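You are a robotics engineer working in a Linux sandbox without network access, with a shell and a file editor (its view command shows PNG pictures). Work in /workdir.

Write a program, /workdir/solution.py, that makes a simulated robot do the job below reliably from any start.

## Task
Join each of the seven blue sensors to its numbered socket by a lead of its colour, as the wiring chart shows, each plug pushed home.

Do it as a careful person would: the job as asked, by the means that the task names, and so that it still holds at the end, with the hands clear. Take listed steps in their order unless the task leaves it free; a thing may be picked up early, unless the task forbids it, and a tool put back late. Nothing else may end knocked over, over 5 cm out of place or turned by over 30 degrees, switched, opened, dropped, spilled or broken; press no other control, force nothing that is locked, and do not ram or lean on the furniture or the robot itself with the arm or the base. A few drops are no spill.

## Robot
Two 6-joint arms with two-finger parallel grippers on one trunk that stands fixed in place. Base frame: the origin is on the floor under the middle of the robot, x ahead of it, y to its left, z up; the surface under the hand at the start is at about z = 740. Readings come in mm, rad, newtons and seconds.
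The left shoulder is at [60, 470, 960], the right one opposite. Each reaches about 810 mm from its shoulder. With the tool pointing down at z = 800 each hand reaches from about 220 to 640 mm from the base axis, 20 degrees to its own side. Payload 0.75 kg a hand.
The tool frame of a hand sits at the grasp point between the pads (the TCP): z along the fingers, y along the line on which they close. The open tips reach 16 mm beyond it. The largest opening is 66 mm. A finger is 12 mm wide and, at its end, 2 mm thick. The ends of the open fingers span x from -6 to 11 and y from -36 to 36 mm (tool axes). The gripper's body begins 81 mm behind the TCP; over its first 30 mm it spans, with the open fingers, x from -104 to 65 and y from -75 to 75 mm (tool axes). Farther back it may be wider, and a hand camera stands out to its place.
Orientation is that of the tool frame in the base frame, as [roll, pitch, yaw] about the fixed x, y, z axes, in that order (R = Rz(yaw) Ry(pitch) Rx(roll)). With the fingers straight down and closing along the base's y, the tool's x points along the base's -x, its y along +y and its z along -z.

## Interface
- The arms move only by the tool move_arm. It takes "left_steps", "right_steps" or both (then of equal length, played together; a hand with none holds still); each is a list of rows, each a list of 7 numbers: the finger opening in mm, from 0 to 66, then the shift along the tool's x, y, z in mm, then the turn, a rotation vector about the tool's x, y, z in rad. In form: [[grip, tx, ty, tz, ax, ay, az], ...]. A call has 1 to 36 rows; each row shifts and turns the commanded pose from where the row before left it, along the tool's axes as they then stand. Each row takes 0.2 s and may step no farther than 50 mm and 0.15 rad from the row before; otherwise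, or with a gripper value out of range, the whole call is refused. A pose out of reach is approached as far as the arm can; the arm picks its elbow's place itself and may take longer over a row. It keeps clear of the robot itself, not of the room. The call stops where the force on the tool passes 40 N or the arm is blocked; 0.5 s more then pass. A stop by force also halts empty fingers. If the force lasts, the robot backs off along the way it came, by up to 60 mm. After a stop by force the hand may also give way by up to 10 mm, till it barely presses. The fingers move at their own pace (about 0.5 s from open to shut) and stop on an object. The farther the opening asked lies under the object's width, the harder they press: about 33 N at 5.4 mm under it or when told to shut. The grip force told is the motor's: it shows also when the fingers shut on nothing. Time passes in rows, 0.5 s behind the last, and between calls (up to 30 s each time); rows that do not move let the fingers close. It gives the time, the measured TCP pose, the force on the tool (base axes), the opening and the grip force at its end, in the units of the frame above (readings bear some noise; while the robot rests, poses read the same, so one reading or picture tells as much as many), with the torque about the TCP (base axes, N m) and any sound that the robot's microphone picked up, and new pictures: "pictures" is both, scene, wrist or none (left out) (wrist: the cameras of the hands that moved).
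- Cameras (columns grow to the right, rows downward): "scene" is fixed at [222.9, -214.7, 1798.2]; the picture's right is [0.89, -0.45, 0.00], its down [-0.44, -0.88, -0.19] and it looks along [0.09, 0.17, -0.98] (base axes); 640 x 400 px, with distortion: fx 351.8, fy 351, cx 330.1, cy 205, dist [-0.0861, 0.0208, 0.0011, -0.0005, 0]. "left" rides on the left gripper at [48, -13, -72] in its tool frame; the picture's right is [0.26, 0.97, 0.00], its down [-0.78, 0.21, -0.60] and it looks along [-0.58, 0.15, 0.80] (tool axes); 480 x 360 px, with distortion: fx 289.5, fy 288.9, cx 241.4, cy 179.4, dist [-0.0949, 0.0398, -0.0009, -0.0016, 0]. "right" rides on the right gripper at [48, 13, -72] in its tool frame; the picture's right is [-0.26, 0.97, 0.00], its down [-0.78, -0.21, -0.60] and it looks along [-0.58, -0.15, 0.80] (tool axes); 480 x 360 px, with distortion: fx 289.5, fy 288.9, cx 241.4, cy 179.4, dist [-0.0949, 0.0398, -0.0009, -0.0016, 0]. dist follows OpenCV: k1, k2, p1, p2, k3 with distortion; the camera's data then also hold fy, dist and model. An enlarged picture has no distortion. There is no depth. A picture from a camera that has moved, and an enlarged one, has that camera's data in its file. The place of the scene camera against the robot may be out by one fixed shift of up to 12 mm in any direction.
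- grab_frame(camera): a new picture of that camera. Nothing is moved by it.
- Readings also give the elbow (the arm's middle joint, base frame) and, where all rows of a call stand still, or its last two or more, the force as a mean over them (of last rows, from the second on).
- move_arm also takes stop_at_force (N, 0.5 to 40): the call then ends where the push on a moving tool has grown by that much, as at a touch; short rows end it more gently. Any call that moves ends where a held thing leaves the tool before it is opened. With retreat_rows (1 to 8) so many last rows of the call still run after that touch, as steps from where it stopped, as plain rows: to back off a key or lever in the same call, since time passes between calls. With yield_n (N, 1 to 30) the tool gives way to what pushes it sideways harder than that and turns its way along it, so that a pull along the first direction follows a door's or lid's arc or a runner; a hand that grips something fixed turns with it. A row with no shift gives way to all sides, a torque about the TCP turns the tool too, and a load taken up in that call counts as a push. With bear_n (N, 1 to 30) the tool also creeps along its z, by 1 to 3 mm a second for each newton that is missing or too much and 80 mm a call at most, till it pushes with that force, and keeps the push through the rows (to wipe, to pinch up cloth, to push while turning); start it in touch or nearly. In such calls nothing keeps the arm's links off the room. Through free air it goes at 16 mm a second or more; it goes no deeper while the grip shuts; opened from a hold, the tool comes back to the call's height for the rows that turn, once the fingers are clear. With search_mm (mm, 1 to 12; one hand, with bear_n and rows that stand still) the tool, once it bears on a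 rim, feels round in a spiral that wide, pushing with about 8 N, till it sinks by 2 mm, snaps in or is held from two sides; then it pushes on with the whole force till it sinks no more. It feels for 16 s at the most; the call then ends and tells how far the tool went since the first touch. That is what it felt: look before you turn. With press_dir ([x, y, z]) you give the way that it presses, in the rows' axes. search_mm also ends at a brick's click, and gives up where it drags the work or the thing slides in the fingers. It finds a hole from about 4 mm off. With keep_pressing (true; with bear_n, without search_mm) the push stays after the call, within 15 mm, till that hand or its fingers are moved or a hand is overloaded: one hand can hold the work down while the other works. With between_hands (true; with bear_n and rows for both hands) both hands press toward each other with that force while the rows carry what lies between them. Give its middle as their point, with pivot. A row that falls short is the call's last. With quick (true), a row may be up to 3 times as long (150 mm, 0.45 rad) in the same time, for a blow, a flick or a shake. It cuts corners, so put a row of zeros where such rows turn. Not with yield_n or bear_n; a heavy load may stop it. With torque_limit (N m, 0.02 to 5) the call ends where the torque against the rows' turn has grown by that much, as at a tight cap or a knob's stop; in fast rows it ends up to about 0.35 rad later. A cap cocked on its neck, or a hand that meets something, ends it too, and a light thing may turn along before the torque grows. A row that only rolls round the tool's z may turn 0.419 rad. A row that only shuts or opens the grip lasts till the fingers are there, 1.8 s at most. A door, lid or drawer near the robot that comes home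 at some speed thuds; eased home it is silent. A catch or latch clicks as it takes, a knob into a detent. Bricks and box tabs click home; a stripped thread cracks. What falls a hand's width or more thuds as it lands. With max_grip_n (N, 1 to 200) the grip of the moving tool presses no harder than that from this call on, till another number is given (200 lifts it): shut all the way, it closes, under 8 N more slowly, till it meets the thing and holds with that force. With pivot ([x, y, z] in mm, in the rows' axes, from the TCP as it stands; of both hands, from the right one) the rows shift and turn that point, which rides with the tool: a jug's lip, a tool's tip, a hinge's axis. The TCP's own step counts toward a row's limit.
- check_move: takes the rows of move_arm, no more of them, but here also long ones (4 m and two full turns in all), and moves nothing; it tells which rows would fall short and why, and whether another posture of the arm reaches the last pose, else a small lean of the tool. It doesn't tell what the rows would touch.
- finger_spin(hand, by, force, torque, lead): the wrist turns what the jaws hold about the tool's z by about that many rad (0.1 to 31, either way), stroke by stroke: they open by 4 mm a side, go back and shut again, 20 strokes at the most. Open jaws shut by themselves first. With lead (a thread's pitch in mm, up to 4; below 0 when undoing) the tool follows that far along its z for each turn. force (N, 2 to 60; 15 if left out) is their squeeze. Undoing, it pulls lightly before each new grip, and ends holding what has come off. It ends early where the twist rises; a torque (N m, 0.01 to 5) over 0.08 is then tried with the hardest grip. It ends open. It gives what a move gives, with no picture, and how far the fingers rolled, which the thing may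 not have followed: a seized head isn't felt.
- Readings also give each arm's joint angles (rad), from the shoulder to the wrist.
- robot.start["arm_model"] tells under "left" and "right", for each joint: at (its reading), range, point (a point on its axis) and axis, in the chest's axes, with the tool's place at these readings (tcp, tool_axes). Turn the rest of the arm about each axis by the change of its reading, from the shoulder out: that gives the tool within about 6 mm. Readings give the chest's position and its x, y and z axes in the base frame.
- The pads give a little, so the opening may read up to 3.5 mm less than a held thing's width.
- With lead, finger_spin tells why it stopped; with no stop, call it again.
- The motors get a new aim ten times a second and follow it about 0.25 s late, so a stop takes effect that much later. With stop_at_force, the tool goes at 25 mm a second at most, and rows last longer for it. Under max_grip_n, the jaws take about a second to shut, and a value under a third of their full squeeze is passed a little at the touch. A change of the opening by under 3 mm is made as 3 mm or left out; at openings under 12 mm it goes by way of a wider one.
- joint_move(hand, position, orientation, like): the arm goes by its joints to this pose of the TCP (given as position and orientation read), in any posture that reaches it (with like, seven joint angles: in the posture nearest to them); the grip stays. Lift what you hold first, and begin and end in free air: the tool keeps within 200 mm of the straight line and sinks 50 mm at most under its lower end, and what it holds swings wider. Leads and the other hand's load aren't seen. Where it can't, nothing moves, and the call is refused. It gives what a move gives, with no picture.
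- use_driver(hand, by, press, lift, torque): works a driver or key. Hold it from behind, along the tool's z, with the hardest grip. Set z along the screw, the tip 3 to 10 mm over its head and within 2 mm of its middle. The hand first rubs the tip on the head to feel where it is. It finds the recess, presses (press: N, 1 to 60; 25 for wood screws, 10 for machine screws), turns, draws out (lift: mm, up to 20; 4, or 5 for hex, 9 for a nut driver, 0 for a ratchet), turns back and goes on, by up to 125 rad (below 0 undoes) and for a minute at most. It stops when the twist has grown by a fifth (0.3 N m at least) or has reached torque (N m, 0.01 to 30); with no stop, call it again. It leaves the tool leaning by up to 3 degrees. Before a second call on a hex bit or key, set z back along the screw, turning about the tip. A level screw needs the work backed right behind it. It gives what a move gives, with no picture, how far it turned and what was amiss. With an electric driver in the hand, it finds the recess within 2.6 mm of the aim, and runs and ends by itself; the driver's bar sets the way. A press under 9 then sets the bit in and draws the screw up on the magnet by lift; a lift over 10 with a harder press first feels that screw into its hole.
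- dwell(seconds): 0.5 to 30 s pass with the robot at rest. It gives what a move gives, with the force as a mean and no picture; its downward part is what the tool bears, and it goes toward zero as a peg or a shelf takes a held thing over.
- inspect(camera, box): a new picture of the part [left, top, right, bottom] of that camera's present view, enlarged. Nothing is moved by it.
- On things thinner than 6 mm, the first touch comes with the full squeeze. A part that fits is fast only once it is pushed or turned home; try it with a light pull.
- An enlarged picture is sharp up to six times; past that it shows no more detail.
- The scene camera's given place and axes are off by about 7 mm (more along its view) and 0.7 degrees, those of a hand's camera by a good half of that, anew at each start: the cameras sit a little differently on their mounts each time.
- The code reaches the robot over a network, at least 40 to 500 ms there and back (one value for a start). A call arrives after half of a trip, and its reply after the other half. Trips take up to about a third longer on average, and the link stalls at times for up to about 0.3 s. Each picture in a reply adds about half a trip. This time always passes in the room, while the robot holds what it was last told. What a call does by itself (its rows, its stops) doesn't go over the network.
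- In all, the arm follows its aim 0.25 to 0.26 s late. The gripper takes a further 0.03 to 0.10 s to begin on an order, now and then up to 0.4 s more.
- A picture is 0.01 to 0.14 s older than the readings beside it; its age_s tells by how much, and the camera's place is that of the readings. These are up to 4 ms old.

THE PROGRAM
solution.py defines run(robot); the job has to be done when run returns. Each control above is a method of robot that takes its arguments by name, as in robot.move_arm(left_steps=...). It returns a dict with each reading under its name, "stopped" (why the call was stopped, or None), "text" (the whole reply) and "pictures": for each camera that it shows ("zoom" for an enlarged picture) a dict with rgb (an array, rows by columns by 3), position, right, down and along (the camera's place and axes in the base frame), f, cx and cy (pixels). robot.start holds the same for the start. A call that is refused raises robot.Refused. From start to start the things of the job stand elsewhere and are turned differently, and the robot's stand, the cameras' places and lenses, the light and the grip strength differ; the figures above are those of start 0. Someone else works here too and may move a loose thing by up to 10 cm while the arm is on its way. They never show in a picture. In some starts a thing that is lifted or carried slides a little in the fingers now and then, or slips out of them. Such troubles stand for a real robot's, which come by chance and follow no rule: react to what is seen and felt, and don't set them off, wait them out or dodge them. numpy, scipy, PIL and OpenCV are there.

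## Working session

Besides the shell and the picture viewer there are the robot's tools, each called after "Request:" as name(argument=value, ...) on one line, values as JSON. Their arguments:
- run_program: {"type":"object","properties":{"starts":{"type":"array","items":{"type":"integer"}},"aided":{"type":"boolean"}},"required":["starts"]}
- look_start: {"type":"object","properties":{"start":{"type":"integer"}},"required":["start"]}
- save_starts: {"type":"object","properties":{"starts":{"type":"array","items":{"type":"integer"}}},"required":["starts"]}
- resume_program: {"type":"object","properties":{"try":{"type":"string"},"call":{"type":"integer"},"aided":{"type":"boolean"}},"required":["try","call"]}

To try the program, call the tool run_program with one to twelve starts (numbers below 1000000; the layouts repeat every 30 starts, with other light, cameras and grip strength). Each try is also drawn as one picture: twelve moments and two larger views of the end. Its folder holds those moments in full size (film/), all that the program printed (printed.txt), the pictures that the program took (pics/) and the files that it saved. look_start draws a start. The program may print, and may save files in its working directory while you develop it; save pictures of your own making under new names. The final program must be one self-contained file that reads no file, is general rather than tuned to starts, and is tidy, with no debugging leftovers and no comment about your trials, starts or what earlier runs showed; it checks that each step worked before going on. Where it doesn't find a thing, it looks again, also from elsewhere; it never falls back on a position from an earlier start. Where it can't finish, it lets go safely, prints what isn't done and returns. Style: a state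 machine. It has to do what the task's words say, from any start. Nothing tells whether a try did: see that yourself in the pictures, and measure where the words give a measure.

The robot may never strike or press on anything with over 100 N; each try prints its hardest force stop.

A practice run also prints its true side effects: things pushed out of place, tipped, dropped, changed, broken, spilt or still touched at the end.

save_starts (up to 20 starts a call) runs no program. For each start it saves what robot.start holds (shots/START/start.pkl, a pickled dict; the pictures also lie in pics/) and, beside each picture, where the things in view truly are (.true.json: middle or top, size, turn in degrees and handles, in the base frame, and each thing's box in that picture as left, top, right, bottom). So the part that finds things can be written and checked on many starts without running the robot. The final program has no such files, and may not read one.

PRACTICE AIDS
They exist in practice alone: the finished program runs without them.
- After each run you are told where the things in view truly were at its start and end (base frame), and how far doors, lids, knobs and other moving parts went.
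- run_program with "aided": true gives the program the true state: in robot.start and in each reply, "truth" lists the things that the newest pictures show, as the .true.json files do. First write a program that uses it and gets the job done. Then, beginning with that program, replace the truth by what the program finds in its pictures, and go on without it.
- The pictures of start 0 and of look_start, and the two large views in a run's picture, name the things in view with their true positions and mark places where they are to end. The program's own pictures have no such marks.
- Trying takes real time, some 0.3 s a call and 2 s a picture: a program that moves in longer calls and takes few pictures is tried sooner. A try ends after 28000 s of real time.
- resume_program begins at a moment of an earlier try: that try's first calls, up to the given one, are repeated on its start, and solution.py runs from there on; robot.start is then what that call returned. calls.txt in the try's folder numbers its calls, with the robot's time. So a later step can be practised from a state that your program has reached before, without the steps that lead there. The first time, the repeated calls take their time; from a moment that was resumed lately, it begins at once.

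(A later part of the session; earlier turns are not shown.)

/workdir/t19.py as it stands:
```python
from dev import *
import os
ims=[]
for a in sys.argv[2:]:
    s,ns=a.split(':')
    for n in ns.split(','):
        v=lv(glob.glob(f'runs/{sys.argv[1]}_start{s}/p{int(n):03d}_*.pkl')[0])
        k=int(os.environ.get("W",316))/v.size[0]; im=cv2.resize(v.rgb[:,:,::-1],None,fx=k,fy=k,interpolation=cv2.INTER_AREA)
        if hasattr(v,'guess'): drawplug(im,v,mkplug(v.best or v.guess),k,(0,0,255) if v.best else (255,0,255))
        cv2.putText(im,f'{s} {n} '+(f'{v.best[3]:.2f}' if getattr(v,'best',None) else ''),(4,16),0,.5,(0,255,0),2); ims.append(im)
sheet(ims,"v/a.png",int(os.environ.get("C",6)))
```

Request:
run_program(starts=[241,242,243,244,245,246,247,248,249,250,251,252])

```text
start 241: the program ran to its end; ended at 1476 s after 933 calls; force stops 0; side effects: none; picture: runs/064_start241/film.png
truly, at the start (base frame, mm): yellow sensor lead middle [326.0, 270.0, 743.0]; yellow plug middle [331.0, 154.0, 747.0], turned 11.0 degrees; yellow plug middle [370.0, 163.0, 747.0], turned -167.0 degrees; yellow sensor lead middle [425.0, -481.0, 743.0]; yellow plug middle [383.0, -373.0, 747.0], turned -170.0 degrees; yellow plug middle [422.0, -365.0, 747.0], turned 12.0 degrees; orange sensor lead middle [449.0, 247.0, 743.0]; orange plug middle [422.0, 130.0, 747.0], turned -152.0 degrees; orange plug middle [461.0, 136.0, 747.0], turned 174.0 degrees; black sensor lead middle [513.0, -461.0, 743.0]; black plug middle [465.0, -355.0, 747.0], turned -166.0 degrees; black plug middle [504.0, -345.0, 747.0], turned 15.0 degrees; orange sensor lead middle [564.0, 286.0, 745.0]; orange plug middle [538.0, 171.0, 747.0], turned 163.0 degrees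; orange plug middle [561.0, 181.0, 749.0], turned 143.0 degrees; black sensor lead middle [640.0, 269.0, 743.0]
truly, at the end (base frame, mm): yellow sensor lead middle [531.0, 25.0, 909.0]; yellow plug middle [585.0, -12.0, 811.0], turned -58.0 degrees; yellow plug middle [470.0, 32.0, 797.0], turned -103.0 degrees; yellow sensor lead middle [502.0, -241.0, 894.0]; yellow plug middle [469.0, -188.0, 797.0], turned -108.0 degrees; yellow plug middle [585.0, -232.0, 811.0], turned 89.0 degrees; orange sensor lead middle [533.0, -111.0, 910.0]; orange plug middle [470.0, -144.0, 797.0], turned 77.0 degrees; orange plug middle [585.0, -56.0, 811.0], turned 135.0 degrees; black sensor lead middle [549.0, -18.0, 892.0]; black plug middle [585.0, -100.0, 811.0], turned 83.0 degrees; black plug middle [469.0, -13.0, 797.0], turned 76.0 degrees; orange sensor lead middle [505.0, -172.0, 831.0]; orange plug middle [469.0, -232.0, 797.0], turned -46.0 degrees; orange plug middle [585.0, -144.0, 811.0], turned -110.0 degrees; black sensor lead middle [538.0, -125.0, 906.0]
pick_up: the right hand doesn't hold the lead
done [1, 2, 0, 3, 4, 5, 6] t1476#933 1606

start 242: the program ran to its end; ended at 1405 s after 826 calls; force stops 0; side effects: none; picture: runs/064_start242/film.png
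truly, at the start (base frame, mm): yellow sensor lead middle [333.0, 215.0, 743.0]; yellow plug middle [283.0, 111.0, 747.0], turned -17.0 degrees; yellow plug middle [321.0, 100.0, 747.0], turned 166.0 degrees; yellow sensor lead middle [314.0, -480.0, 743.0]; yellow plug middle [338.0, -366.0, 747.0], turned 157.0 degrees; yellow plug middle [375.0, -381.0, 747.0], turned -21.0 degrees; orange sensor lead middle [396.0, 284.0, 743.0]; orange plug middle [380.0, 169.0, 747.0], turned -2.0 degrees; orange plug middle [420.0, 171.0, 747.0], turned -176.0 degrees; black sensor lead middle [441.0, -441.0, 743.0]; black plug middle [430.0, -326.0, 747.0], turned 175.0 degrees; black plug middle [470.0, -329.0, 747.0], turned -3.0 degrees; orange sensor lead middle [435.0, 270.0, 746.0]; orange plug middle [473.0, 160.0, 747.0], turned -153.0 degrees; orange plug middle [505.0, 180.0, 747.0], turned -154.0 degrees; black sensor lead middle [526.0, 296.0, 743.0]
truly, at the end (base frame, mm): yellow sensor lead middle [488.0, -35.0, 905.0]; yellow plug middle [420.0, -56.0, 797.0], turned 108.0 degrees; yellow plug middle [535.0, 32.0, 811.0], turned -85.0 degrees; yellow sensor lead middle [458.0, -37.0, 837.0]; yellow plug middle [420.0, 32.0, 797.0], turned -104.0 degrees; yellow plug middle [535.0, -12.0, 811.0], turned 84.0 degrees; orange sensor lead middle [482.0, -195.0, 911.0]; orange plug middle [419.0, -232.0, 797.0], turned 75.0 degrees; orange plug middle [535.0, -144.0, 811.0], turned 134.0 degrees; black sensor lead middle [453.0, -174.0, 867.0]; black plug middle [419.0, -100.0, 797.0], turned -107.0 degrees; black plug middle [535.0, -188.0, 811.0], turned 89.0 degrees; orange sensor lead middle [483.0, -110.0, 910.0]; orange plug middle [419.0, -144.0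, 797.0], turned 80.0 degrees; orange plug middle [535.0, -56.0, 811.0], turned 135.0 degrees; black sensor lead middle [489.0, -34.0, 904.0]
done [1, 0, 2, 3, 4, 5, 6] t1405#826 1534

start 243: the program ran to its end; ended at 1407 s after 786 calls; force stops 0; side effects: none; picture: runs/064_start243/film.png
truly, at the start (base frame, mm): yellow sensor lead middle [251.0, 197.0, 742.0]; yellow plug middle [286.0, 87.0, 747.0], turned 28.0 degrees; yellow plug middle [321.0, 106.0, 747.0], turned 28.0 degrees; yellow sensor lead middle [244.0, -327.0, 741.0]; yellow plug middle [289.0, -220.0, 747.0], turned -34.0 degrees; yellow plug middle [322.0, -242.0, 747.0], turned -34.0 degrees; orange sensor lead middle [370.0, 271.0, 743.0]; orange plug middle [376.0, 155.0, 747.0], turned 12.0 degrees; orange plug middle [415.0, 164.0, 747.0], turned -166.0 degrees; black sensor lead middle [447.0, -485.0, 743.0]; black plug middle [423.0, -371.0, 747.0], turned -179.0 degrees; black plug middle [463.0, -370.0, 747.0], turned 3.0 degrees; orange sensor lead middle [481.0, 235.0, 743.0]; orange plug middle [463.0, 122.0, 747.0], turned -1.0 degrees; orange plug middle [500.0, 121.0, 747.0], turned -176.0 degrees; black sensor lead middle [564.0, 298.0, 743.0]
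truly, at the end (base frame, mm): yellow sensor lead middle [471.0, -227.0, 910.0]; yellow plug middle [535.0, -232.0, 811.0], turned -54.0 degrees; yellow plug middle [419.0, -188.0, 797.0], turned -107.0 degrees; yellow sensor lead middle [490.0, -29.0, 906.0]; yellow plug middle [535.0, 32.0, 811.0], turned 40.0 degrees; yellow plug middle [420.0, -56.0, 797.0], turned 103.0 degrees; orange sensor lead middle [484.0, -201.0, 910.0]; orange plug middle [535.0, -144.0, 811.0], turned -32.0 degrees; orange plug middle [419.0, -232.0, 797.0], turned -109.0 degrees; black sensor lead middle [504.0, -104.0, 890.0]; black plug middle [535.0, -188.0, 811.0], turned 84.0 degrees; black plug middle [420.0, -100.0, 797.0], turned 60.0 degrees; orange sensor lead middle [483.0, -108.0, 910.0]; orange plug middle [419.0, -144.0, 797.0], turned 79.0 degrees; orange plug middle [535.0, -56.0, 811.0], turned 133.0 degrees; black sensor lead middle [487.0, -44.0, 907.0]
done [2, 1, 3, 4, 5, 6, 0] t1407#786 1497

start 244: the program ran to its end; ended at 1548 s after 818 calls; force stops 0; side effects: none; picture: runs/064_start244/film.png
truly, at the start (base frame, mm): yellow sensor lead middle [332.0, 199.0, 745.0]; yellow plug middle [311.0, 88.0, 747.0], turned -3.0 degrees; yellow plug middle [351.0, 86.0, 747.0], turned 177.0 degrees; yellow sensor lead middle [243.0, -283.0, 741.0]; yellow plug middle [282.0, -173.0, 747.0], turned -30.0 degrees; yellow plug middle [316.0, -194.0, 747.0], turned -31.0 degrees; orange sensor lead middle [300.0, 277.0, 743.0]; orange plug middle [313.0, 162.0, 747.0], turned 12.0 degrees; orange plug middle [352.0, 173.0, 747.0], turned 15.0 degrees; black sensor lead middle [387.0, -450.0, 743.0]; black plug middle [361.0,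 -337.0, 747.0], turned -178.0 degrees; black plug middle [401.0, -335.0, 747.0], turned 4.0 degrees; orange sensor lead middle [460.0, 327.0, 743.0]; orange plug middle [449.0, 212.0, 747.0], turned 4.0 degrees; orange plug middle [489.0, 215.0, 747.0], turned -175.0 degrees; black sensor lead middle [561.0, 323.0, 743.0]
truly, at the end (base frame, mm): yellow sensor lead middle [499.0, 6.0, 895.0]; yellow plug middle [535.0, 82.0, 811.0], turned -88.0 degrees; yellow plug middle [420.0, -6.0, 797.0], turned -76.0 degrees; yellow sensor lead middle [466.0, -153.0, 912.0]; yellow plug middle [419.0, -138.0, 797.0], turned -108.0 degrees; yellow plug middle [535.0, -182.0, 811.0], turned 115.0 degrees; orange sensor lead middle [480.0, -145.0, 911.0]; orange plug middle [535.0, -94.0, 811.0], turned -24.0 degrees; orange plug middle [419.0, -182.0, 797.0], turned -115.0 degrees; black sensor lead middle [449.0, -132.0, 853.0]; black plug middle [419.0, -51.0, 797.0], turned -99.0 degrees; black plug middle [535.0, -138.0, 811.0], turned 86.0 degrees; orange sensor lead middle [479.0, -60.0, 909.0]; orange plug middle [535.0, -6.0, 811.0], turned -22.0 degrees; orange plug middle [419.0, -94.0, 797.0], turned -115.0 degrees; black sensor lead middle [490.0, 15.0, 905.0]
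done [2, 1, 3, 0, 4, 5, 6] t1547#818 1601

start 245: the program ran to its end; ended at 2547 s after 1529 calls; force stops 0; side effects: none; picture: runs/064_start245/film.png
truly, at the start (base frame, mm): yellow sensor lead middle [268.0, 257.0, 743.0]; yellow plug middle [252.0, 142.0, 747.0], turned -9.0 degrees; yellow plug middle [292.0, 143.0, 747.0], turned -165.0 degrees; yellow sensor lead middle [319.0, -331.0, 745.0]; yellow plug middle [257.0, -232.0, 747.0], turned -161.0 degrees; yellow plug middle [295.0, -219.0, 747.0], turned 19.0 degrees; orange sensor lead middle [288.0, 154.0, 747.0]; orange plug middle [233.0, 62.0, 747.0], turned 18.0 degrees; orange plug middle [271.0, 75.0, 747.0], turned -161.0 degrees; black sensor lead middle [345.0, -428.0, 743.0]; black plug middle [322.0, -314.0, 747.0], turned -179.0 degrees; black plug middle [362.0, -312.0, 747.0], turned 4.0 degrees; orange sensor lead middle [441.0, 249.0, 743.0]; orange plug middle [407.0, 138.0, 747.0], turned -8.0 degrees; orange plug middle [447.0, 133.0, 747.0], turned 174.0 degrees; black sensor lead middle [538.0, 224.0, 743.0]
truly, at the end (base frame, mm): yellow sensor lead middle [404.0, -35.0, 827.0]; yellow plug middle [370.0, 32.0, 797.0], turned 157.0 degrees; yellow plug middle [485.0, -12.0, 811.0], turned 9.0 degrees; yellow sensor lead middle [384.0, -241.0, 844.0]; yellow plug middle [485.0, -233.0, 811.0], turned -59.0 degrees; yellow plug middle [369.0, -188.0, 797.0], turned -168.0 degrees; orange sensor lead middle [420.0, -211.0, 815.0]; orange plug middle [369.0, -232.0, 797.0], turned -137.0 degrees; orange plug middle [485.0, -144.0, 811.0], turned -73.0 degrees; black sensor lead middle [398.0, -168.0, 893.0]; black plug middle [369.0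, -100.0, 797.0], turned -101.0 degrees; black plug middle [485.0, -188.0, 811.0], turned 90.0 degrees; orange sensor lead middle [408.0, -58.0, 839.0]; orange plug middle [485.0, -56.0, 811.0], turned 68.0 degrees; orange plug middle [370.0, -144.0, 797.0], turned 180.0 degrees; black sensor lead middle [440.0, -32.0, 904.0]
plug_socket: the plug doesn't go home
hand_over: the hanging plug isn't seen at rest
hand_over: the hanging plug isn't seen at rest
hand_over: the hanging plug isn't seen at rest
hand_over: the hanging plug isn't seen at rest
take_hanging: the right hand doesn't hold the lead
take_hanging: the right hand doesn't hold the lead
take_hanging: the hanging plug isn't seen at rest
take_hanging: the hanging plug isn't seen at rest
Not done for sure: a plug was heard to come out again
done [0, 1, 2, 3, 4, 5, 6] t2547#1529 2643

start 246: the program ran to its end; ended at 1354 s after 791 calls; force stops 0; side effects: none; picture: runs/064_start246/film.png
truly, at the start (base frame, mm): yellow sensor lead middle [314.0, 244.0, 743.0]; yellow plug middle [301.0, 123.0, 747.0], turned -1.0 degrees; yellow plug middle [354.0, 138.0, 747.0], turned -171.0 degrees; yellow sensor lead middle [360.0, -339.0, 743.0]; yellow plug middle [294.0, -246.0, 747.0], turned -150.0 degrees; yellow plug middle [328.0, -226.0, 747.0], turned 31.0 degrees; orange sensor lead middle [393.0, 237.0, 743.0]; orange plug middle [375.0, 124.0, 747.0], turned 4.0 degrees; orange plug middle [416.0, 121.0, 747.0], turned -179.0 degrees; black sensor lead middle [458.0, -470.0, 743.0]; black plug middle [405.0, -367.0, 747.0], turned -163.0 degrees; black plug middle [443.0, -355.0, 747.0], turned 18.0 degrees; orange sensor lead middle [456.0, 260.0, 743.0]; orange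 plug middle [453.0, 144.0, 747.0], turned 7.0 degrees; orange plug middle [492.0, 149.0, 747.0], turned -171.0 degrees; black sensor lead middle [579.0, 261.0, 743.0]
truly, at the end (base frame, mm): yellow sensor lead middle [473.0, -225.0, 911.0]; yellow plug middle [535.0, -232.0, 811.0], turned -52.0 degrees; yellow plug middle [419.0, -188.0, 797.0], turned -106.0 degrees; yellow sensor lead middle [489.0, -37.0, 905.0]; yellow plug middle [420.0, -56.0, 797.0], turned -79.0 degrees; yellow plug middle [535.0, 32.0, 811.0], turned -134.0 degrees; orange sensor lead middle [479.0, -107.0, 911.0]; orange plug middle [535.0, -56.0, 811.0], turned -21.0 degrees; orange plug middle [419.0, -144.0, 797.0], turned -122.0 degrees; black sensor lead middle [502.0, -103.0, 889.0]; black plug middle [535.0, -189.0, 811.0], turned 72.0 degrees; black plug middle [419.0, -100.0, 797.0], turned 69.0 degrees; orange sensor lead middle [487.0, -202.0, 909.0]; orange plug middle [419.0, -232.0, 797.0], turned 89.0 degrees; orange plug middle [535.0, -144.0, 811.0], turned 131.0 degrees; black sensor lead middle [490.0, -39.0, 906.0]
done [2, 1, 0, 3, 4, 5, 6] t1354#791 1484

start 247: the program ran to its end; ended at 1612 s after 767 calls; force stops 0; side effects: none; picture: runs/064_start247/film.png
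truly, at the start (base frame, mm): yellow sensor lead middle [312.0, 289.0, 745.0]; yellow plug middle [273.0, 178.0, 747.0], turned 167.0 degrees; yellow plug middle [312.0, 174.0, 748.0], turned 161.0 degrees; yellow sensor lead middle [413.0, -432.0, 744.0]; yellow plug middle [340.0, -342.0, 747.0], turned -150.0 degrees; yellow plug middle [371.0, -324.0, 747.0], turned -151.0 degrees; orange sensor lead middle [304.0, 201.0, 743.0]; orange plug middle [308.0, 85.0, 747.0], turned 10.0 degrees; orange plug middle [348.0, 94.0, 747.0], turned -167.0 degrees; black sensor lead middle [453.0, -437.0, 744.0]; black plug middle [437.0, -322.0, 748.0], turned -164.0 degrees; black plug middle [477.0, -324.0, 747.0], turned 178.0 degrees; orange sensor lead middle [526.0, 272.0, 744.0]; orange plug middle [451.0, 184.0, 747.0], turned 150.0 degrees; orange plug middle [485.0, 164.0, 747.0], turned 150.0 degrees; black sensor lead middle [553.0, 266.0, 747.0]
truly, at the end (base frame, mm): yellow sensor lead middle [452.0, -8.0, 828.0]; yellow plug middle [535.0, -12.0, 811.0], turned 96.0 degrees; yellow plug middle [420.0, 32.0, 797.0], turned 106.0 degrees; yellow sensor lead middle [491.0, -169.0, 897.0]; yellow plug middle [535.0, -232.0, 811.0], turned 85.0 degrees; yellow plug middle [419.0, -187.0, 797.0], turned 62.0 degrees; orange sensor lead middle [480.0, -114.0, 910.0]; orange plug middle [535.0, -56.0, 811.0], turned -47.0 degrees; orange plug middle [419.0, -144.0, 797.0], turned -102.0 degrees; black sensor lead middle [512.0, -98.0, 873.0]; black plug middle [535.0, -188.0, 811.0], turned 73.0 degrees; black plug middle [420.0, -100.0, 797.0], turned 49.0 degrees; orange sensor lead middle [483.0, -198.0, 910.0]; orange plug middle [419.0, -232.0,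 797.0], turned 79.0 degrees; orange plug middle [535.0, -144.0, 811.0], turned 132.0 degrees; black sensor lead middle [504.0, -16.0, 881.0]
done [0, 1, 2, 3, 4, 5, 6] t1611#767 1680

start 248: the program ran to its end; ended at 1367 s after 789 calls; force stops 0; side effects: none; picture: runs/064_start248/film.png
truly, at the start (base frame, mm): yellow sensor lead middle [319.0, 356.0, 743.0]; yellow plug middle [304.0, 241.0, 747.0], turned 1.0 degrees; yellow plug middle [344.0, 242.0, 747.0], turned -177.0 degrees; yellow sensor lead middle [360.0, -368.0, 743.0]; yellow plug middle [305.0, -265.0, 747.0], turned -163.0 degrees; yellow plug middle [343.0, -253.0, 747.0], turned 19.0 degrees; orange sensor lead middle [389.0, 342.0, 743.0]; orange plug middle [382.0, 226.0, 747.0], turned 5.0 degrees; orange plug middle [422.0, 231.0, 747.0], turned -173.0 degrees; black sensor lead middle [378.0, -231.0, 743.0]; black plug middle [290.0, -155.0, 747.0], turned -141.0 degrees; black plug middle [321.0, -130.0, 747.0], turned 40.0 degrees; orange sensor lead middle [475.0, 351.0, 743.0]; orange plug middle [455.0, 237.0, 747.0], turned -1.0 degrees; orange plug middle [495.0, 237.0, 747.0], turned -179.0 degrees; black sensor lead middle [562.0, 363.0, 743.0]
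truly, at the end (base frame, mm): yellow sensor lead middle [470.0, -133.0, 907.0]; yellow plug middle [535.0, -132.0, 811.0], turned -62.0 degrees; yellow plug middle [419.0, -88.0, 797.0], turned -88.0 degrees; yellow sensor lead middle [487.0, 137.0, 907.0]; yellow plug middle [535.0, 88.0, 811.0], turned 59.0 degrees; yellow plug middle [419.0, 132.0, 797.0], turned 80.0 degrees; orange sensor lead middle [506.0, -36.0, 890.0]; orange plug middle [535.0, 44.0, 811.0], turned -74.0 degrees; orange plug middle [419.0, -44.0, 797.0], turned -50.0 degrees; black sensor lead middle [488.0, 57.0, 909.0]; black plug middle [420.0, 88.0, 797.0], turned -71.0 degrees; black plug middle [535.0, 0.0, 811.0], turned -135.0 degrees; orange sensor lead middle [483.0, -104.0, 909.0]; orange plug middle [419.0, -132.0, 797.0], turned 76.0 degrees; orange plug middle [535.0, -44.0, 811.0], turned 133.0 degrees; black sensor lead middle [488.0, -27.0, 907.0]
done [3, 4, 5, 2, 1, 0, 6] t1367#789 1516

start 249: the program ran to its end; ended at 1468 s after 816 calls; force stops 0; side effects: none; picture: runs/064_start249/film.png
truly, at the start (base frame, mm): yellow sensor lead middle [352.0, 97.0, 743.0]; yellow plug middle [341.0, -18.0, 747.0], turned 3.0 degrees; yellow plug middle [381.0, -15.0, 747.0], turned -175.0 degrees; yellow sensor lead middle [300.0, -369.0, 742.0]; yellow plug middle [328.0, -256.0, 747.0], turned -25.0 degrees; yellow plug middle [364.0, -273.0, 747.0], turned -25.0 degrees; orange sensor lead middle [441.0, 223.0, 743.0]; orange plug middle [429.0, 108.0, 747.0], turned 3.0 degrees; orange plug middle [469.0, 111.0, 747.0], turned -175.0 degrees; black sensor lead middle [473.0, -478.0, 743.0]; black plug middle [452.0, -364.0, 747.0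], turned -180.0 degrees; black plug middle [492.0, -363.0, 747.0], turned 2.0 degrees; orange sensor lead middle [520.0, 178.0, 743.0]; orange plug middle [501.0, 64.0, 747.0], turned 0.0 degrees; orange plug middle [541.0, 65.0, 747.0], turned -178.0 degrees; black sensor lead middle [607.0, 222.0, 743.0]
truly, at the end (base frame, mm): yellow sensor lead middle [543.0, -88.0, 903.0]; yellow plug middle [585.0, -18.0, 811.0], turned -37.0 degrees; yellow plug middle [469.0, -106.0, 797.0], turned -125.0 degrees; yellow sensor lead middle [510.0, -91.0, 859.0]; yellow plug middle [469.0, -19.0, 797.0], turned -102.0 degrees; yellow plug middle [585.0, -62.0, 811.0], turned 99.0 degrees; orange sensor lead middle [532.0, -168.0, 909.0]; orange plug middle [585.0, -106.0, 811.0], turned -45.0 degrees; orange plug middle [469.0, -194.0, 797.0], turned -116.0 degrees; black sensor lead middle [550.0, -66.0, 893.0]; black plug middle [585.0, -150.0, 811.0], turned 83.0 degrees; black plug middle [470.0, -62.0, 797.0], turned 63.0 degrees; orange sensor lead middle [529.0, -242.0, 912.0]; orange plug middle [470.0, -281.0, 797.0], turned 75.0 degrees; orange plug middle [585.0, -194.0, 811.0], turned 132.0 degrees; black sensor lead middle [533.0, -183.0, 908.0]
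plug_sensor: the arm was stopped (stopped in row 2 (right hand): the held thing left the tool; the commanded pose is now the measured one)
done [0, 1, 2, 3, 4, 5, 6] t1468#816 1533

start 250: the program ran to its end; ended at 1340 s after 761 calls; force stops 0; side effects: none; picture: runs/064_start250/film.png
truly, at the start (base frame, mm): yellow sensor lead middle [276.0, 285.0, 743.0]; yellow plug middle [252.0, 171.0, 747.0], turned -3.0 degrees; yellow plug middle [293.0, 170.0, 747.0], turned 179.0 degrees; yellow sensor lead middle [319.0, -397.0, 743.0]; yellow plug middle [257.0, -297.0, 747.0], turned -160.0 degrees; yellow plug middle [294.0, -283.0, 747.0], turned 23.0 degrees; orange sensor lead middle [344.0, 238.0, 743.0]; orange plug middle [332.0, 122.0, 747.0], turned 3.0 degrees; orange plug middle [372.0, 125.0, 747.0], turned -175.0 degrees; black sensor lead middle [340.0, -477.0, 745.0]; black plug middle [375.0, -368.0, 747.0], turned 154.0 degrees; black plug middle [415.0, -385.0, 747.0], turned 150.0 degrees; orange sensor lead middle [429.0, 243.0, 743.0]; orange plug middle [407.0, 129.0, 747.0], turned -2.0 degrees; orange plug middle [447.0, 129.0, 747.0], turned 180.0 degrees; black sensor lead middle [588.0, 234.0, 743.0]
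truly, at the end (base frame, mm): yellow sensor lead middle [432.0, 27.0, 909.0]; yellow plug middle [485.0, -12.0, 811.0], turned -29.0 degrees; yellow plug middle [370.0, 32.0, 797.0], turned -112.0 degrees; yellow sensor lead middle [402.0, -243.0, 892.0]; yellow plug middle [369.0, -188.0, 797.0], turned -115.0 degrees; yellow plug middle [485.0, -233.0, 811.0], turned 85.0 degrees; orange sensor lead middle [431.0, -110.0, 910.0]; orange plug middle [369.0, -144.0, 797.0], turned 101.0 degrees; orange plug middle [485.0, -56.0, 811.0], turned 129.0 degrees; black sensor lead middle [459.0, -101.0, 882.0]; black plug middle [485.0, -188.0, 811.0], turned 77.0 degrees; black plug middle [370.0, -100.0, 797.0], turned 70.0 degrees; orange sensor lead middle [440.0, -212.0, 906.0]; orange plug middle [485.0, -144.0, 811.0], turned -45.0 degrees; orange plug middle [369.0, -232.0, 797.0], turned -104.0 degrees; black sensor lead middle [443.0, -29.0, 901.0]
done [0, 1, 2, 3, 4, 5, 6] t1340#761 1478

start 251: the program ran to its end; ended at 1500 s after 783 calls; force stops 0; side effects: none; picture: runs/064_start251/film.png
truly, at the start (base frame, mm): yellow sensor lead middle [216.0, 297.0, 743.0]; yellow plug middle [194.0, 188.0, 747.0], turned 2.0 degrees; yellow plug middle [245.0, 179.0, 747.0], turned 8.0 degrees; yellow sensor lead middle [345.0, -431.0, 745.0]; yellow plug middle [281.0, -328.0, 747.0], turned -157.0 degrees; yellow plug middle [357.0, -313.0, 748.0], turned -149.0 degrees; orange sensor lead middle [263.0, 303.0, 746.0]; orange plug middle [315.0, 200.0, 747.0], turned -145.0 degrees; orange plug middle [346.0, 222.0, 747.0], turned -144.0 degrees; black sensor lead middle [343.0, -418.0, 746.0]; black plug middle [389.0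, -309.0, 747.0], turned -29.0 degrees; black plug middle [424.0, -336.0, 747.0], turned -35.0 degrees; orange sensor lead middle [436.0, 300.0, 743.0]; orange plug middle [407.0, 188.0, 747.0], turned -6.0 degrees; orange plug middle [447.0, 185.0, 747.0], turned 176.0 degrees; black sensor lead middle [567.0, 333.0, 743.0]
truly, at the end (base frame, mm): yellow sensor lead middle [431.0, -151.0, 910.0]; yellow plug middle [485.0, -182.0, 811.0], turned -22.0 degrees; yellow plug middle [369.0, -137.0, 797.0], turned -148.0 degrees; yellow sensor lead middle [419.0, 31.0, 894.0]; yellow plug middle [369.0, -6.0, 797.0], turned 7.0 degrees; yellow plug middle [485.0, 83.0, 811.0], turned 151.0 degrees; orange sensor lead middle [430.0, -143.0, 910.0]; orange plug middle [485.0, -94.0, 811.0], turned -25.0 degrees; orange plug middle [369.0, -182.0, 797.0], turned -108.0 degrees; black sensor lead middle [445.0, 23.0, 901.0]; black plug middle [370.0, 38.0, 797.0], turned -100.0 degrees; black plug middle [485.0, -50.0, 811.0], turned 101.0 degrees; orange sensor lead middle [440.0, -75.0, 905.0]; orange plug middle [369.0, -94.0, 797.0], turned 50.0 degrees; orange plug middle [485.0, -6.0, 811.0], turned 131.0 degrees; black sensor lead middle [439.0, -77.0, 907.0]
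done [2, 3, 1, 4, 5, 6, 0] t1500#783 1672

start 252: the program ran to its end; ended at 1581 s after 824 calls; force stops 0; side effects: none; picture: runs/064_start252/film.png
truly, at the start (base frame, mm): yellow sensor lead middle [291.0, 247.0, 743.0]; yellow plug middle [273.0, 133.0, 747.0], turned 0.0 degrees; yellow plug middle [313.0, 133.0, 747.0], turned -178.0 degrees; yellow sensor lead middle [339.0, -409.0, 743.0]; yellow plug middle [333.0, -292.0, 747.0], turned 172.0 degrees; yellow plug middle [372.0, -297.0, 747.0], turned -6.0 degrees; orange sensor lead middle [351.0, 340.0, 743.0]; orange plug middle [366.0, 225.0, 747.0], turned 16.0 degrees; orange plug middle [404.0, 237.0, 747.0], turned -162.0 degrees; black sensor lead middle [454.0, -398.0, 743.0]; black plug middle [426.0, -285.0, 747.0], turned -177.0 degrees; black plug middle [466.0, -282.0, 747.0], turned 5.0 degrees; orange sensor lead middle [478.0, 318.0, 743.0]; orange plug middle [462.0, 204.0, 747.0], turned 1.0 degrees; orange plug middle [502.0, 205.0, 747.0], turned -178.0 degrees; black sensor lead middle [607.0, 287.0, 743.0]
truly, at the end (base frame, mm): yellow sensor lead middle [477.0, -160.0, 912.0]; yellow plug middle [535.0, -182.0, 811.0], turned -29.0 degrees; yellow plug middle [419.0, -138.0, 797.0], turned -135.0 degrees; yellow sensor lead middle [497.0, 12.0, 900.0]; yellow plug middle [535.0, 82.0, 811.0], turned 20.0 degrees; yellow plug middle [420.0, -6.0, 797.0], turned 134.0 degrees; orange sensor lead middle [482.0, -145.0, 910.0]; orange plug middle [535.0, -94.0, 811.0], turned -24.0 degrees; orange plug middle [420.0, -182.0, 797.0], turned -107.0 degrees; black sensor lead middle [506.0, -50.0, 882.0]; black plug middle [535.0, -138.0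, 811.0], turned 82.0 degrees; black plug middle [420.0, -50.0, 797.0], turned 68.0 degrees; orange sensor lead middle [485.0, -64.0, 909.0]; orange plug middle [419.0, -94.0, 797.0], turned 71.0 degrees; orange plug middle [535.0, -6.0, 811.0], turned 132.0 degrees; black sensor lead middle [493.0, 21.0, 901.0]
done [2, 3, 1, 4, 5, 6, 0] t1581#824 1636
```

```bash
cd /workdir; ./ev 064_start245 | grep -v "^leads\|^survey\|^take" | awk '/CHOSE 2/{f=1} f' | cut -c1-150 | head -120
```

```text
CHOSE 2 right 8.0 0.0 E left 31.0 orange [435.7 101.5 747.2] [55.0 0.00 0.00] 30 77
== pick_up t1096#743
shut left 13.6 [30.4 -1.8 27.6] [-0.82 0.01 -0.57]
== draw_out t1138#756
== hang_lead t1142#758
== take_hanging t1166#763
shut right 13.0 [29.2 1.04 23.3] [-0.84 0.00 -0.55]
== hang_lead t1181#776
== take_hanging t1201#782
shut left 2.3 [-61.4 -0.72 16.4] [0.98 0.01 -0.18]
== plug_sensor t1218#793
== hand_over t1254#815
shut right 13.3 [27.9 0.81 21.3] [-0.85 -0.00 -0.53]
== plug_socket t1276#831
== choose_lead t1310#854
CHOSE 3 right 3.0 0.0 E left 66.0 black [485.6 82.8 747.2] [80.0 0.00 0.00] 22 91
== pick_up t1319#864
shut left 2.9 [-62.1 -2.5 23.5] [0.98 0.00 -0.17]
== draw_out t1360#878
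== hang_lead t1364#880
== take_hanging t1391#886
shut right 13.3 [29.6 0.31 21.3] [-0.84 -0.00 -0.54]
== plug_sensor t1428#907
== hand_over t1468#931
shut right 13.3 [30.0 -0.24 21.9] [-0.85 0.00 -0.53]
== plug_socket t1490#946
shut right 13.3 [27.2 0.33 22.8] [-0.84 0.01 -0.55]
shut right 13.3 [29.5 -0.20 21.8] [-0.84 0.00 -0.54]
== choose_lead t1578#1020
CHOSE 4 right 3.6 0.6  left 31.0 orange [344.3 120.5 747.2] [55.0 0.00 0.00] 30 89
== pick_up t1587#1030
shut left 13.3 [27.7 1.6 29.0] [-0.82 0.01 -0.57]
== hang_lead t1628#1046
== take_hanging t1651#1050
SETBACK the right hand doesn't hold the lead | l [332.0 0.00 1268.0] 13.3 r [287.0 -4.0 957.0] 0.0    p241
== recover t1674#1068
== hang_lead t1677#1070
== take_hanging t1681#1071
SETBACK the right hand doesn't hold the lead | l [332.0 1.00 1268.0] 13.3 r [289.0 -4.0 960.0] 0.0    p252
== recover t1721#1093
== lay_down t1724#1095
== choose_lead t1751#1103
CHOSE 4 right 10.7 7.7  left 31.0 orange [348.4 120.2 747.2] [55.0 -15.0 0.00] 34 89
== pick_up t1766#1115
shut left 13.3 [27.2 2.7 29.2] [-0.82 -0.00 -0.58]
== hang_lead t1803#1127
== take_hanging t1827#1131
shut right 13.3 [27.8 0.35 21.6] [-0.84 -0.01 -0.55]
== hang_lead t1848#1145
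== take_hanging t1861#1150
shut left 3.2 [-60.8 0.50 17.0] [0.98 -0.00 -0.18]
== plug_sensor t1887#1163
== hand_over t1923#1187
shut right 13.3 [27.9 0.30 22.3] [-0.85 -0.00 -0.53]
== plug_socket t1943#1201
== choose_lead t1979#1225
CHOSE 5 right 0.2 0.2  right 31.0 black [347.7 -299.9 747.2] [55.0 0.00 0.00] 30 59
== pick_up t1989#1235
shut right 13.3 [28.8 1.7 28.7] [-0.82 -0.01 -0.58]
== hang_lead t2023#1252
== take_hanging t2048#1256
shut left 2.6 [-61.7 0.44 17.0] [0.98 -0.00 -0.18]
== plug_sensor t2064#1269
== hand_over t2099#1292
shut right 13.3 [29.8 -0.04 22.0] [-0.85 0.00 -0.53]
== plug_socket t2120#1307
== choose_lead t2153#1330
CHOSE 6 right 12.0 12.0  left 66.0 yellow [539.8 55.8 747.2] [80.0 0.00 0.00] 22 11
== pick_up t2162#1340
shut left 2.9 [-61.4 0.27 21.7] [0.98 -0.00 -0.18]
== hang_lead t2197#1355
== take_hanging t2220#1359
SETBACK the hanging plug isn't seen at rest | l [235.0 3.0 1270.0] 2.9 r [169.0 -72.0 974.0] 44.4    p304
== recover t2242#1373
== hang_lead t2242#1373
== take_hanging t2252#1374
SETBACK the hanging plug isn't seen at rest | l [235.0 3.0 1271.0] 2.9 r [171.0 -73.0 981.0] 44.4    p312
== recover t2268#1387
== lay_down t2268#1387
== choose_lead t2299#1395
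CHOSE 6 right 5.6 1.6 E left 31.0 yellow [387.7 42.3 747.2] [55.0 0.00 0.00] 30 14
== pick_up t2312#1407
shut left 13.3 [29.1 1.36 27.9] [-0.82 -0.00 -0.57]
== draw_out t2353#1422
== hang_lead t2361#1424
== take_hanging t2385#1429
shut right 13.3 [29.2 -0.19 22.6] [-0.84 0.00 -0.55]
== hang_lead t2406#1445
== take_hanging t2422#1451
shut left 3.8 [-63.7 -0.30 17.4] [0.98 -0.00 -0.18]
== plug_sensor t2438#1462
== hand_over t2474#1485
shut right 13.3 [28.4 -0.34 21.9] [-0.84 -0.00 -0.54]
== plug_socket t2502#1503
== choose_lead t2537#1526
```

```bash
cd /workdir && awk '/CHOSE 2/{exit} 1' runs/064_start245/log.txt | grep -v "cand\|^sight\|^held\|^   p[0-9]\|^watch\|^leads\|^survey" | awk '/CHOSE 0/{f=1} f' | cut -c1-130 | awk '/== plug_socket/{n++} n>=2' | head -150; grep -n "pop" runs/064_start245/log.txt | cut -c1-100 | head
```

```text
== plug_socket t406#228
  peck 0 [0.00 0.00 0.00] [0.20 0.25 -2.1]
    push 5 3.9 [0.07 0.82] [0.11 0.58] 
    push 10 3.9 [0.22 0.91] [0.12 0.54] 
    push -8 -2.7 [2.2 -1.32] [-1.5 0.27] 
  peck 0 [-0.25 -0.25 0.00] [-0.60 0.42 -1.08]
    push 5 3.0 [0.28 0.34] [0.05 0.18] 
    push 10 3.3 [0.30 0.47] [0.11 0.18] 
    push -8 -6.3 [1.7 0.31] [-2.0 0.28] 
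  peck 0 [0.00 -0.50 0.00] [0.11 0.15 -1.6]
    push 5 3.0 [-0.58 0.31] [-1.02 0.15] 
    push 10 3.0 [-0.58 0.31] [-1.02 0.15] 
    push -8 -5.8 [2.5 -1.27] [-2.1 -0.01] 
  peck 0 [0.00 -1.00 0.00] [1.7 -1.05 0.74]
    push 5 -0.8 [-0.35 -0.62] [-2.4 -0.92] 
  sweep 20
  peck 0 [-0.50 -1.00 0.00] [2.2 0.28 5.5]
  sweep 15
  peck 0 [-0.50 -1.00 0.00] [2.7 -0.16 6.8]
  sweep 20
  peck 0 [-0.50 -1.00 0.00] [3.6 -1.35 5.2]
  sweep 20
  peck 0 [-0.50 -1.00 0.00] [4.2 -0.95 5.6]
  sweep 15
  peck 0 [-0.50 -1.00 0.00] [4.7 -1.7 5.6]
  sweep 20
  peck 0 [-0.50 -1.00 0.00] [4.0 -0.29 6.3]
  sweep 20
  peck 0 [-0.50 -1.00 0.00] [4.8 -0.02 6.0]
  sweep 15
  peck 0 [-0.50 -1.00 0.00] [5.7 -0.54 7.1]
SETBACK the plug doesn't go home | l [-149.0 245.0 1086.0] 27.5 r [359.0 26.0 818.0] 13.3
== recover t618#399
== hand_back t622#400
shut left 2.9 [-61.2 0.54 15.9] [0.98 -0.01 -0.18]
== hand_over t643#409
take 0.0 [0.94 0.34 0.00]
SETBACK the hanging plug isn't seen at rest | l [276.0 -18.0 1007.0] 2.9 r [189.0 -47.0 1106.0] 44.1
== recover t654#424
== hand_over t654#424
take 0.0 [0.94 0.34 0.00]
SETBACK the hanging plug isn't seen at rest | l [278.0 -19.0 1014.0] 2.9 r [188.0 -46.0 1108.0] 44.1
== recover t666#439
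== hand_over t666#439
take 0.0 [0.94 0.34 0.00]
SETBACK the hanging plug isn't seen at rest | l [276.0 -18.0 1007.0] 2.9 r [191.0 -47.0 1106.0] 44.1
== recover t676#454
== hand_over t676#454
take 0.0 [0.94 0.34 0.00]
SETBACK the hanging plug isn't seen at rest | l [275.0 -20.0 1012.0] 2.9 r [188.0 -48.0 1105.0] 44.1
== recover t688#469
== unplug t693#471
== choose_lead t732#489
CHOSE 1 right 17.4 2.4 E left 66.0 yellow [246.1 111.4 747.2] [80.0 0.00 14.0] 22 127
== pick_up t739#499
down [1.03 1.03 3.1]
shut left 2.9 [-63.0 -0.67 24.2] [0.99 0.01 -0.17]
== draw_out t777#514
== hang_lead t781#516
== take_hanging t808#522
take 0.0 [0.82 0.57 0.00]
shut right 13.3 [30.8 6.3 21.0] [-0.84 -0.00 -0.54]
== plug_sensor t848#546
  sweep 130
  peck 8 [0.00 0.00 0.00] [10.7 -7.5 -0.97]
  sweep 70
  peck 8 [0.00 0.00 0.00] [8.6 -0.32 9.2]
  sweep 100
  peck 8 [0.00 0.00 0.00] [12.5 -4.0 10.0]
  sweep 35
  peck 8 [0.00 0.00 0.00] [7.5 -3.5 5.7]
  sweep 130
NOTE t937#610 move_arm None ['heard: pop']
  peck 8 [0.00 0.00 0.00] [0.13 0.47 -3.8]
    push 5 6.0 [0.71 1.02] [1.07 0.58] 
    push 10 6.6 [0.36 1.46] [0.16 0.39] 
    push 14 7.0 [0.27 1.5] [0.01 -0.02] 
    push 17 7.6 [-0.20 1.22] [-0.15 0.14] 
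    push 20 9.2 [-0.33 0.66] [0.03 0.42] 
    push 23 9.4 [-0.13 0.77] [0.03 0.40] 
shut right 14.5 [27.9 -2.5 20.3] [-0.83 0.01 -0.55]
    push 5 5.3 [2.6 3.5] [0.26 -0.56] 
    push 10 5.5 [2.1 3.5] [-0.53 -0.23] 
    push 14 5.6 [1.10 2.7] [-0.57 0.01] 
    push 17 5.7 [1.14 1.9] [-0.44 -0.17] 
    push 20 6.1 [0.74 0.09] [-0.13 -0.19] 
    push 23 6.5 [0.73 -0.76] [0.08 0.23] 
shut right 13.3 [31.0 1.5 21.1] [-0.84 -0.01 -0.55]
    push -8 5.4 [-0.12 0.53] [0.28 -0.23] 
    push -14 -2.5 [3.1 4.4] [-0.32 -1.48] 
  sweep 70
  peck 8 [0.00 0.00 0.00] [-0.72 -0.60 -3.3]
    push 5 5.3 [0.27 0.01] [1.30 0.32] 
    push 10 6.5 [-0.09 0.96] [0.31 0.24] 
    push 14 11.0 [-0.38 0.78] [-0.38 0.43] heard: snap
    push 16 11.0 [-0.10 0.60] [-0.04 0.16] heard: snap
SEATED 8 right yellow [-0.37 0.88 -10.8]
== hand_over t1012#677
take 0.0 [0.94 0.34 0.00]
shut right 13.6 [25.3 -1.47 19.8] [-0.84 -0.01 -0.54]
== plug_socket t1036#695
  peck 0 [0.00 0.00 0.00] [1.01 2.3 -0.21]
    push 5 0.2 [1.14 1.6] [0.62 0.33] 
  sweep 50
  peck 0 [0.00 0.00 0.00] [0.60 0.27 -0.93]
    push 5 3.2 [0.53 0.38] [0.45 0.55] 
    push 10 6.1 [0.42 0.36] [0.29 0.32] 
    push 14 7.6 [0.50 0.53] [0.17 0.17] 
    push 17 11.7 [0.54 0.31] [0.04 -0.43] heard: snap
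    push 19 11.9 [0.54 0.21] [0.04 -0.49] heard: snap
SEATED 0 right yellow [0.65 0.41 -11.5]
== choose_lead t1088#733
499:NOTE t937#610 move_arm None ['heard: pop']
```

```bash
cd /workdir && awk '/== hand_back t622/,/== choose_lead t732/' runs/064_start245/log.txt | grep -v cand | cut -c1-150 | awk 'NR<22 || /unplug/{f=(NR>=22)} NR<22||f'; awk '/== plug_socket t406/,/== hand_back/' runs/064_start245/log.txt | grep "^   p0\|^held" | head -30 | tr '\n' ' '; ls runs/064_start245 | grep "fail\|_x\|_s.pkl\|sight" | head -40 | tr '\n' ' '
```

```text
== hand_back t622#400
   p091
held right 13.3 [30.5 -0.11 14.1] [-0.96 -0.00 -0.29] 0.96
shut left 2.9 [-61.2 0.54 15.9] [0.98 -0.01 -0.18]
== hand_over t643#409
take 0.0 [0.94 0.34 0.00]
   p092
   p093
   p094
   p095
   p096
SETBACK the hanging plug isn't seen at rest | l [276.0 -18.0 1007.0] 2.9 r [189.0 -47.0 1106.0] 44.1
   p099
== recover t654#424
== hand_over t654#424
take 0.0 [0.94 0.34 0.00]
   p100
   p101
   p102
   p103
   p104
== unplug t693#471
sight right 0 [0.00 0.00 0.00 0.00 0.00 0.00]
   p124
== choose_lead t732#489
   p040 held right 13.3 [31.4 0.25 14.8] [-0.96 -0.02 -0.29] 0.82    p041 held right 13.3 [30.9 0.16 15.1] [-0.96 -0.02 -0.29] 0.9    p043 held right 13.3 [31.0 -0.18 14.6] [-0.96 -0.00 -0.29] 0.9    p044 held right 13.3 [30.9 -0.20 14.8] [-0.96 -0.00 -0.29] 0.89    p046 held right 13.3 [30.8 -0.17 14.7] [-0.95 -0.00 -0.30] 0.87    p047 held right 13.3 [30.7 -0.19 14.7] [-0.95 0.00 -0.30] 0.91    p049 held right 13.3 [30.6 -0.10 14.7] [-0.95 -0.00 -0.30] 0.92    p050 held right 13.3 [30.7 -0.09 14.4] [-0.96 -0.00 -0.30] 0.9    p052 held right 13.3 [30.6 -0.12 14.4] [-0.96 -0.00 -0.29] 0.9    p053 held right 13.3 [30.5 -0.16 14.5] [-0.95 -0.00 -0.30] 0.92    p055 held right 13.0 [30.6 -0.14 14.2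] [-0.96 -0.00 -0.29] 0.9    p056    p057 held right 13.0 [30.5 -0.19 14.4] [-0.95 -0.00 -0.30] 0.9    p059 held right 13.0 [30.5 -0.15 14.3] [-0.96 -0.00 -0.29] 0.94    p060    p061    p062 p008_s.pkl p010_sight.pkl p011_sight.pkl p013_fail.pkl p021_s.pkl p030_s.pkl p032_sight.pkl p033_sight.pkl p042_fail.pkl p045_fail.pkl p048_fail.pkl p051_fail.pkl p054_fail.pkl p056_sight.pkl p058_fail.pkl p060_sight.pkl p061_sight.pkl p063_fail.pkl p065_sight.pkl p066_sight.pkl p068_fail.pkl p070_sight.pkl p071_sight.pkl p073_fail.pkl p075_sight.pkl p076_sight.pkl p078_fail.pkl p080_sight.pkl p081_sight.pkl p083_fail.pkl p085_sight.pkl p086_sight.pkl p088_fail.pkl p089_x.pkl p090_x.pkl p097_x.pkl p098_x.pkl p099_x.pkl p105_x.pkl p106_x.pkl 
```

```bash
cd /workdir && W=460 C=4 python3 t19.py 064 245:30,32,42,58,88,89,92,97,98,99,124,13;  awk '/== plug_sensor t/{n++} n==2' runs/064_start245/log.txt | awk '/== plug_socket/{exit} 1' | grep -v "cand\|^   p0" | cut -c1-140 | head -50
```

```text
== plug_sensor t350#191
held right 13.0 [27.7 0.20 29.4] [-0.84 -0.01 -0.54] 0.76
  sweep 130
sight right 30 [0.31 -0.95 -0.30 0.25 0.02 0.06]
sight right 44 [0.45 -0.89 0.43 0.04 0.13 0.14]
held right 13.0 [27.4 0.06 29.8] [-0.83 -0.01 -0.56] 0.67
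  peck 8 [0.00 0.00 0.00] [-0.42 -0.18 -1.6]
    push 5 2.6 [-0.09 -0.30] [0.40 -0.50] 
    push 10 5.4 [-0.17 0.14] [0.07 0.14] 
    push 14 6.8 [0.51 0.24] [0.22 0.06] 
    push 17 11.4 [0.23 0.36] [-0.27 0.41] heard: snap
    push 19 11.3 [0.28 0.47] [-0.36 -0.16] heard: snap
SEATED 8 right yellow [0.11 0.53 -11.0]
== hand_over t386#214
take 0.0 [0.94 0.34 0.00]
watch t399#219 [274.2 -23.2 975.1] [0.08 0.00 1.00] 0.98 [-2.1 -5.1 -33.5]
watch t401#221 [273.9 -23.6 974.5] [0.08 0.00 1.00] 0.95 [-2.5 -5.4 -34.1]
watch t402#223 [274.2 -23.4 974.1] [0.08 0.00 1.00] 0.99 [-2.5 -4.9 -34.5]
watch t404#225 [274.6 -23.8 974.4] [0.08 0.00 1.00] 1.0 [-2.1 -5.2 -34.2]
shut right 13.3 [27.6 0.29 22.1] [-0.84 0.00 -0.54]
held right 13.3 [28.5 -0.09 22.3] [-0.85 -0.01 -0.52] 0.81
```

View /workdir/v/a.png

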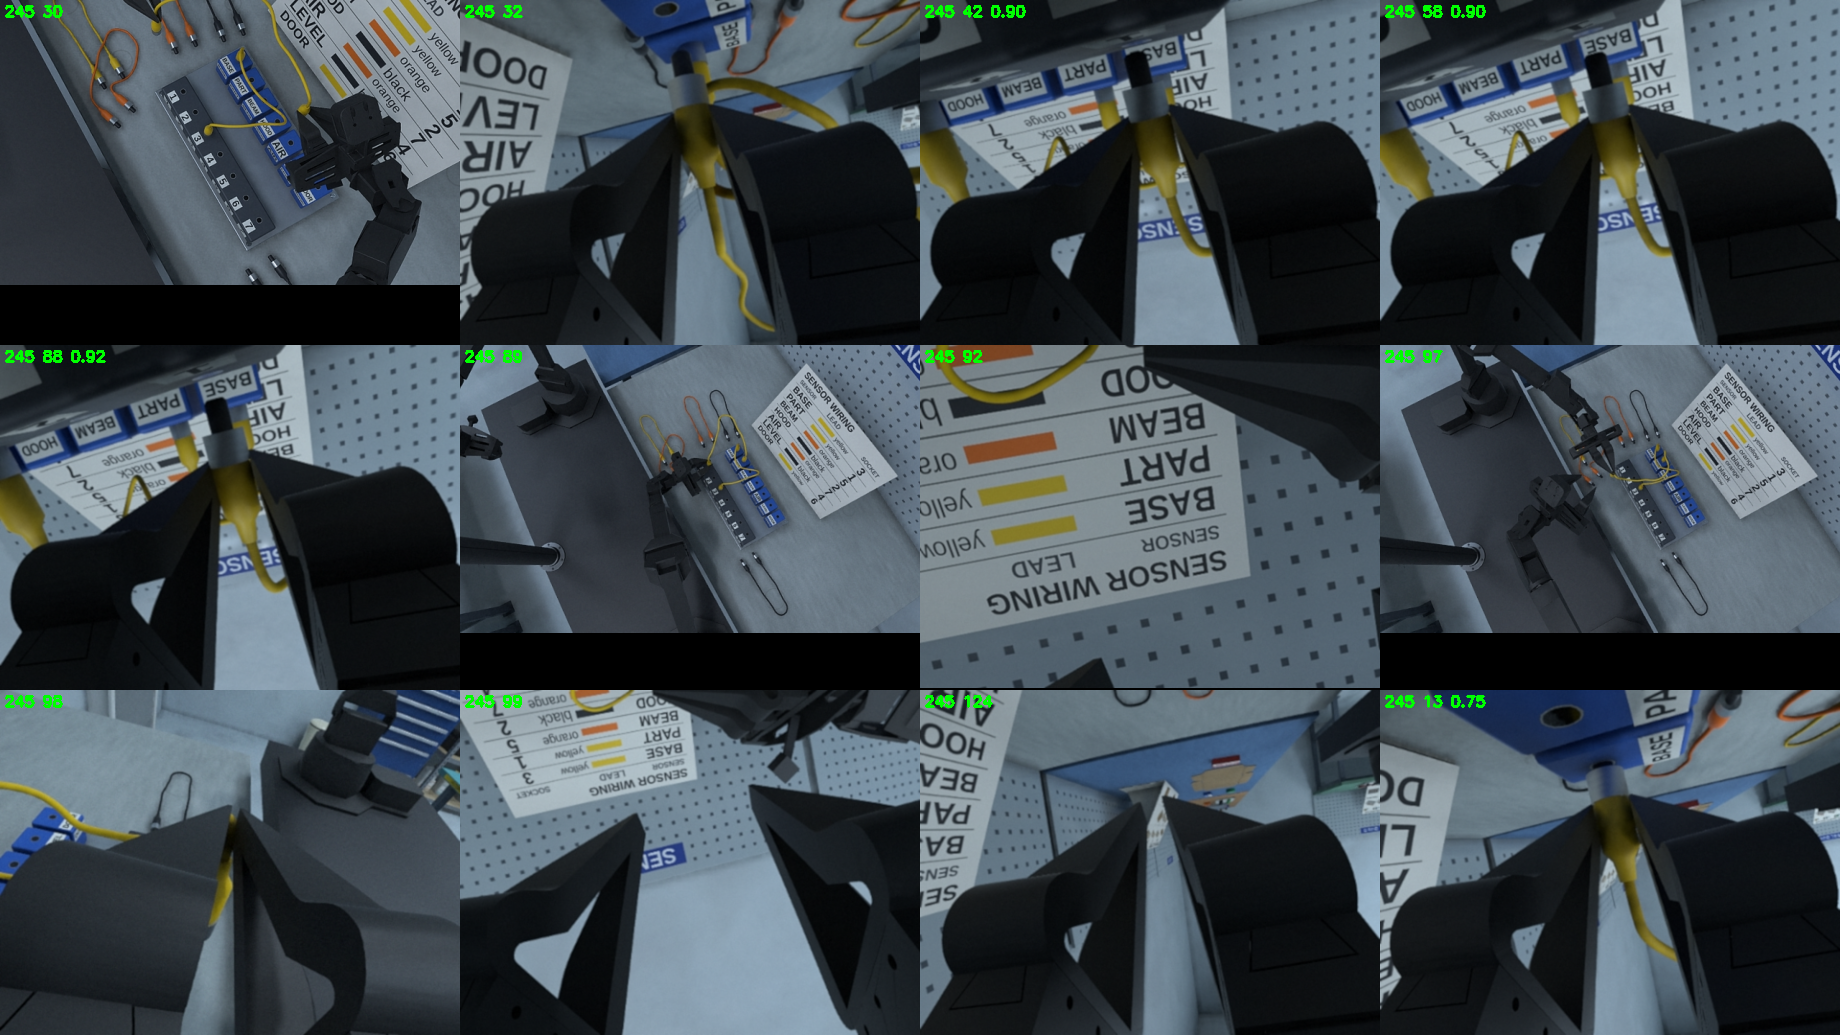

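```bash
cd /workdir && sed -n 270,290p runs/064_start245/calls.txt | cut -c1-260; grep -rhi "short" runs/0[0-9]*/log.txt runs/0[0-9]*/printed.txt 2>/dev/null | cut -c1-300 | sort | uniq -c | sort -rn | head -8; ls runs/064_start245/*.ck | sed -n 14,22p
```

```text
270 457.9 s move_arm
271 458.6 s move_arm
272 459.7 s move_arm
273 459.7 s grab_frame
274 460.9 s move_arm
275 461.8 s move_arm
276 461.9 s inspect
277 463.0 s move_arm
278 463.1 s grab_frame
279 464.9 s move_arm
280 467.3 s move_arm
281 467.4 s grab_frame
282 467.9 s inspect
283 470.6 s move_arm
284 471.3 s move_arm
285 471.4 s grab_frame
286 472.7 s move_arm
287 473.7 s move_arm
288 475.2 s move_arm
289 475.3 s inspect
290 477.8 s move_arm
      1 {'stopped': None, 'text': 'right hand would fall short: row 1 (row 1: joint 5 at its end (1 is at the shoulder); short by 2.0 mm and 0.471 rad; no clear posture reaches the last pose from here)', 'right hand would fall short': 'row 1 (row 1: joint 5 at its end (1 is at the shoulder); short by 2.0 mm
runs/064_start245/c0174_hang_lead.ck
runs/064_start245/c0179_take_hanging.ck
runs/064_start245/c0191_plug_sensor.ck
runs/064_start245/c0214_hand_over.ck
runs/064_start245/c0228_plug_socket.ck
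runs/064_start245/c0399_recover.ck
runs/064_start245/c0400_hand_back.ck
runs/064_start245/c0409_hand_over.ck
runs/064_start245/c0424_hand_over.ck
```

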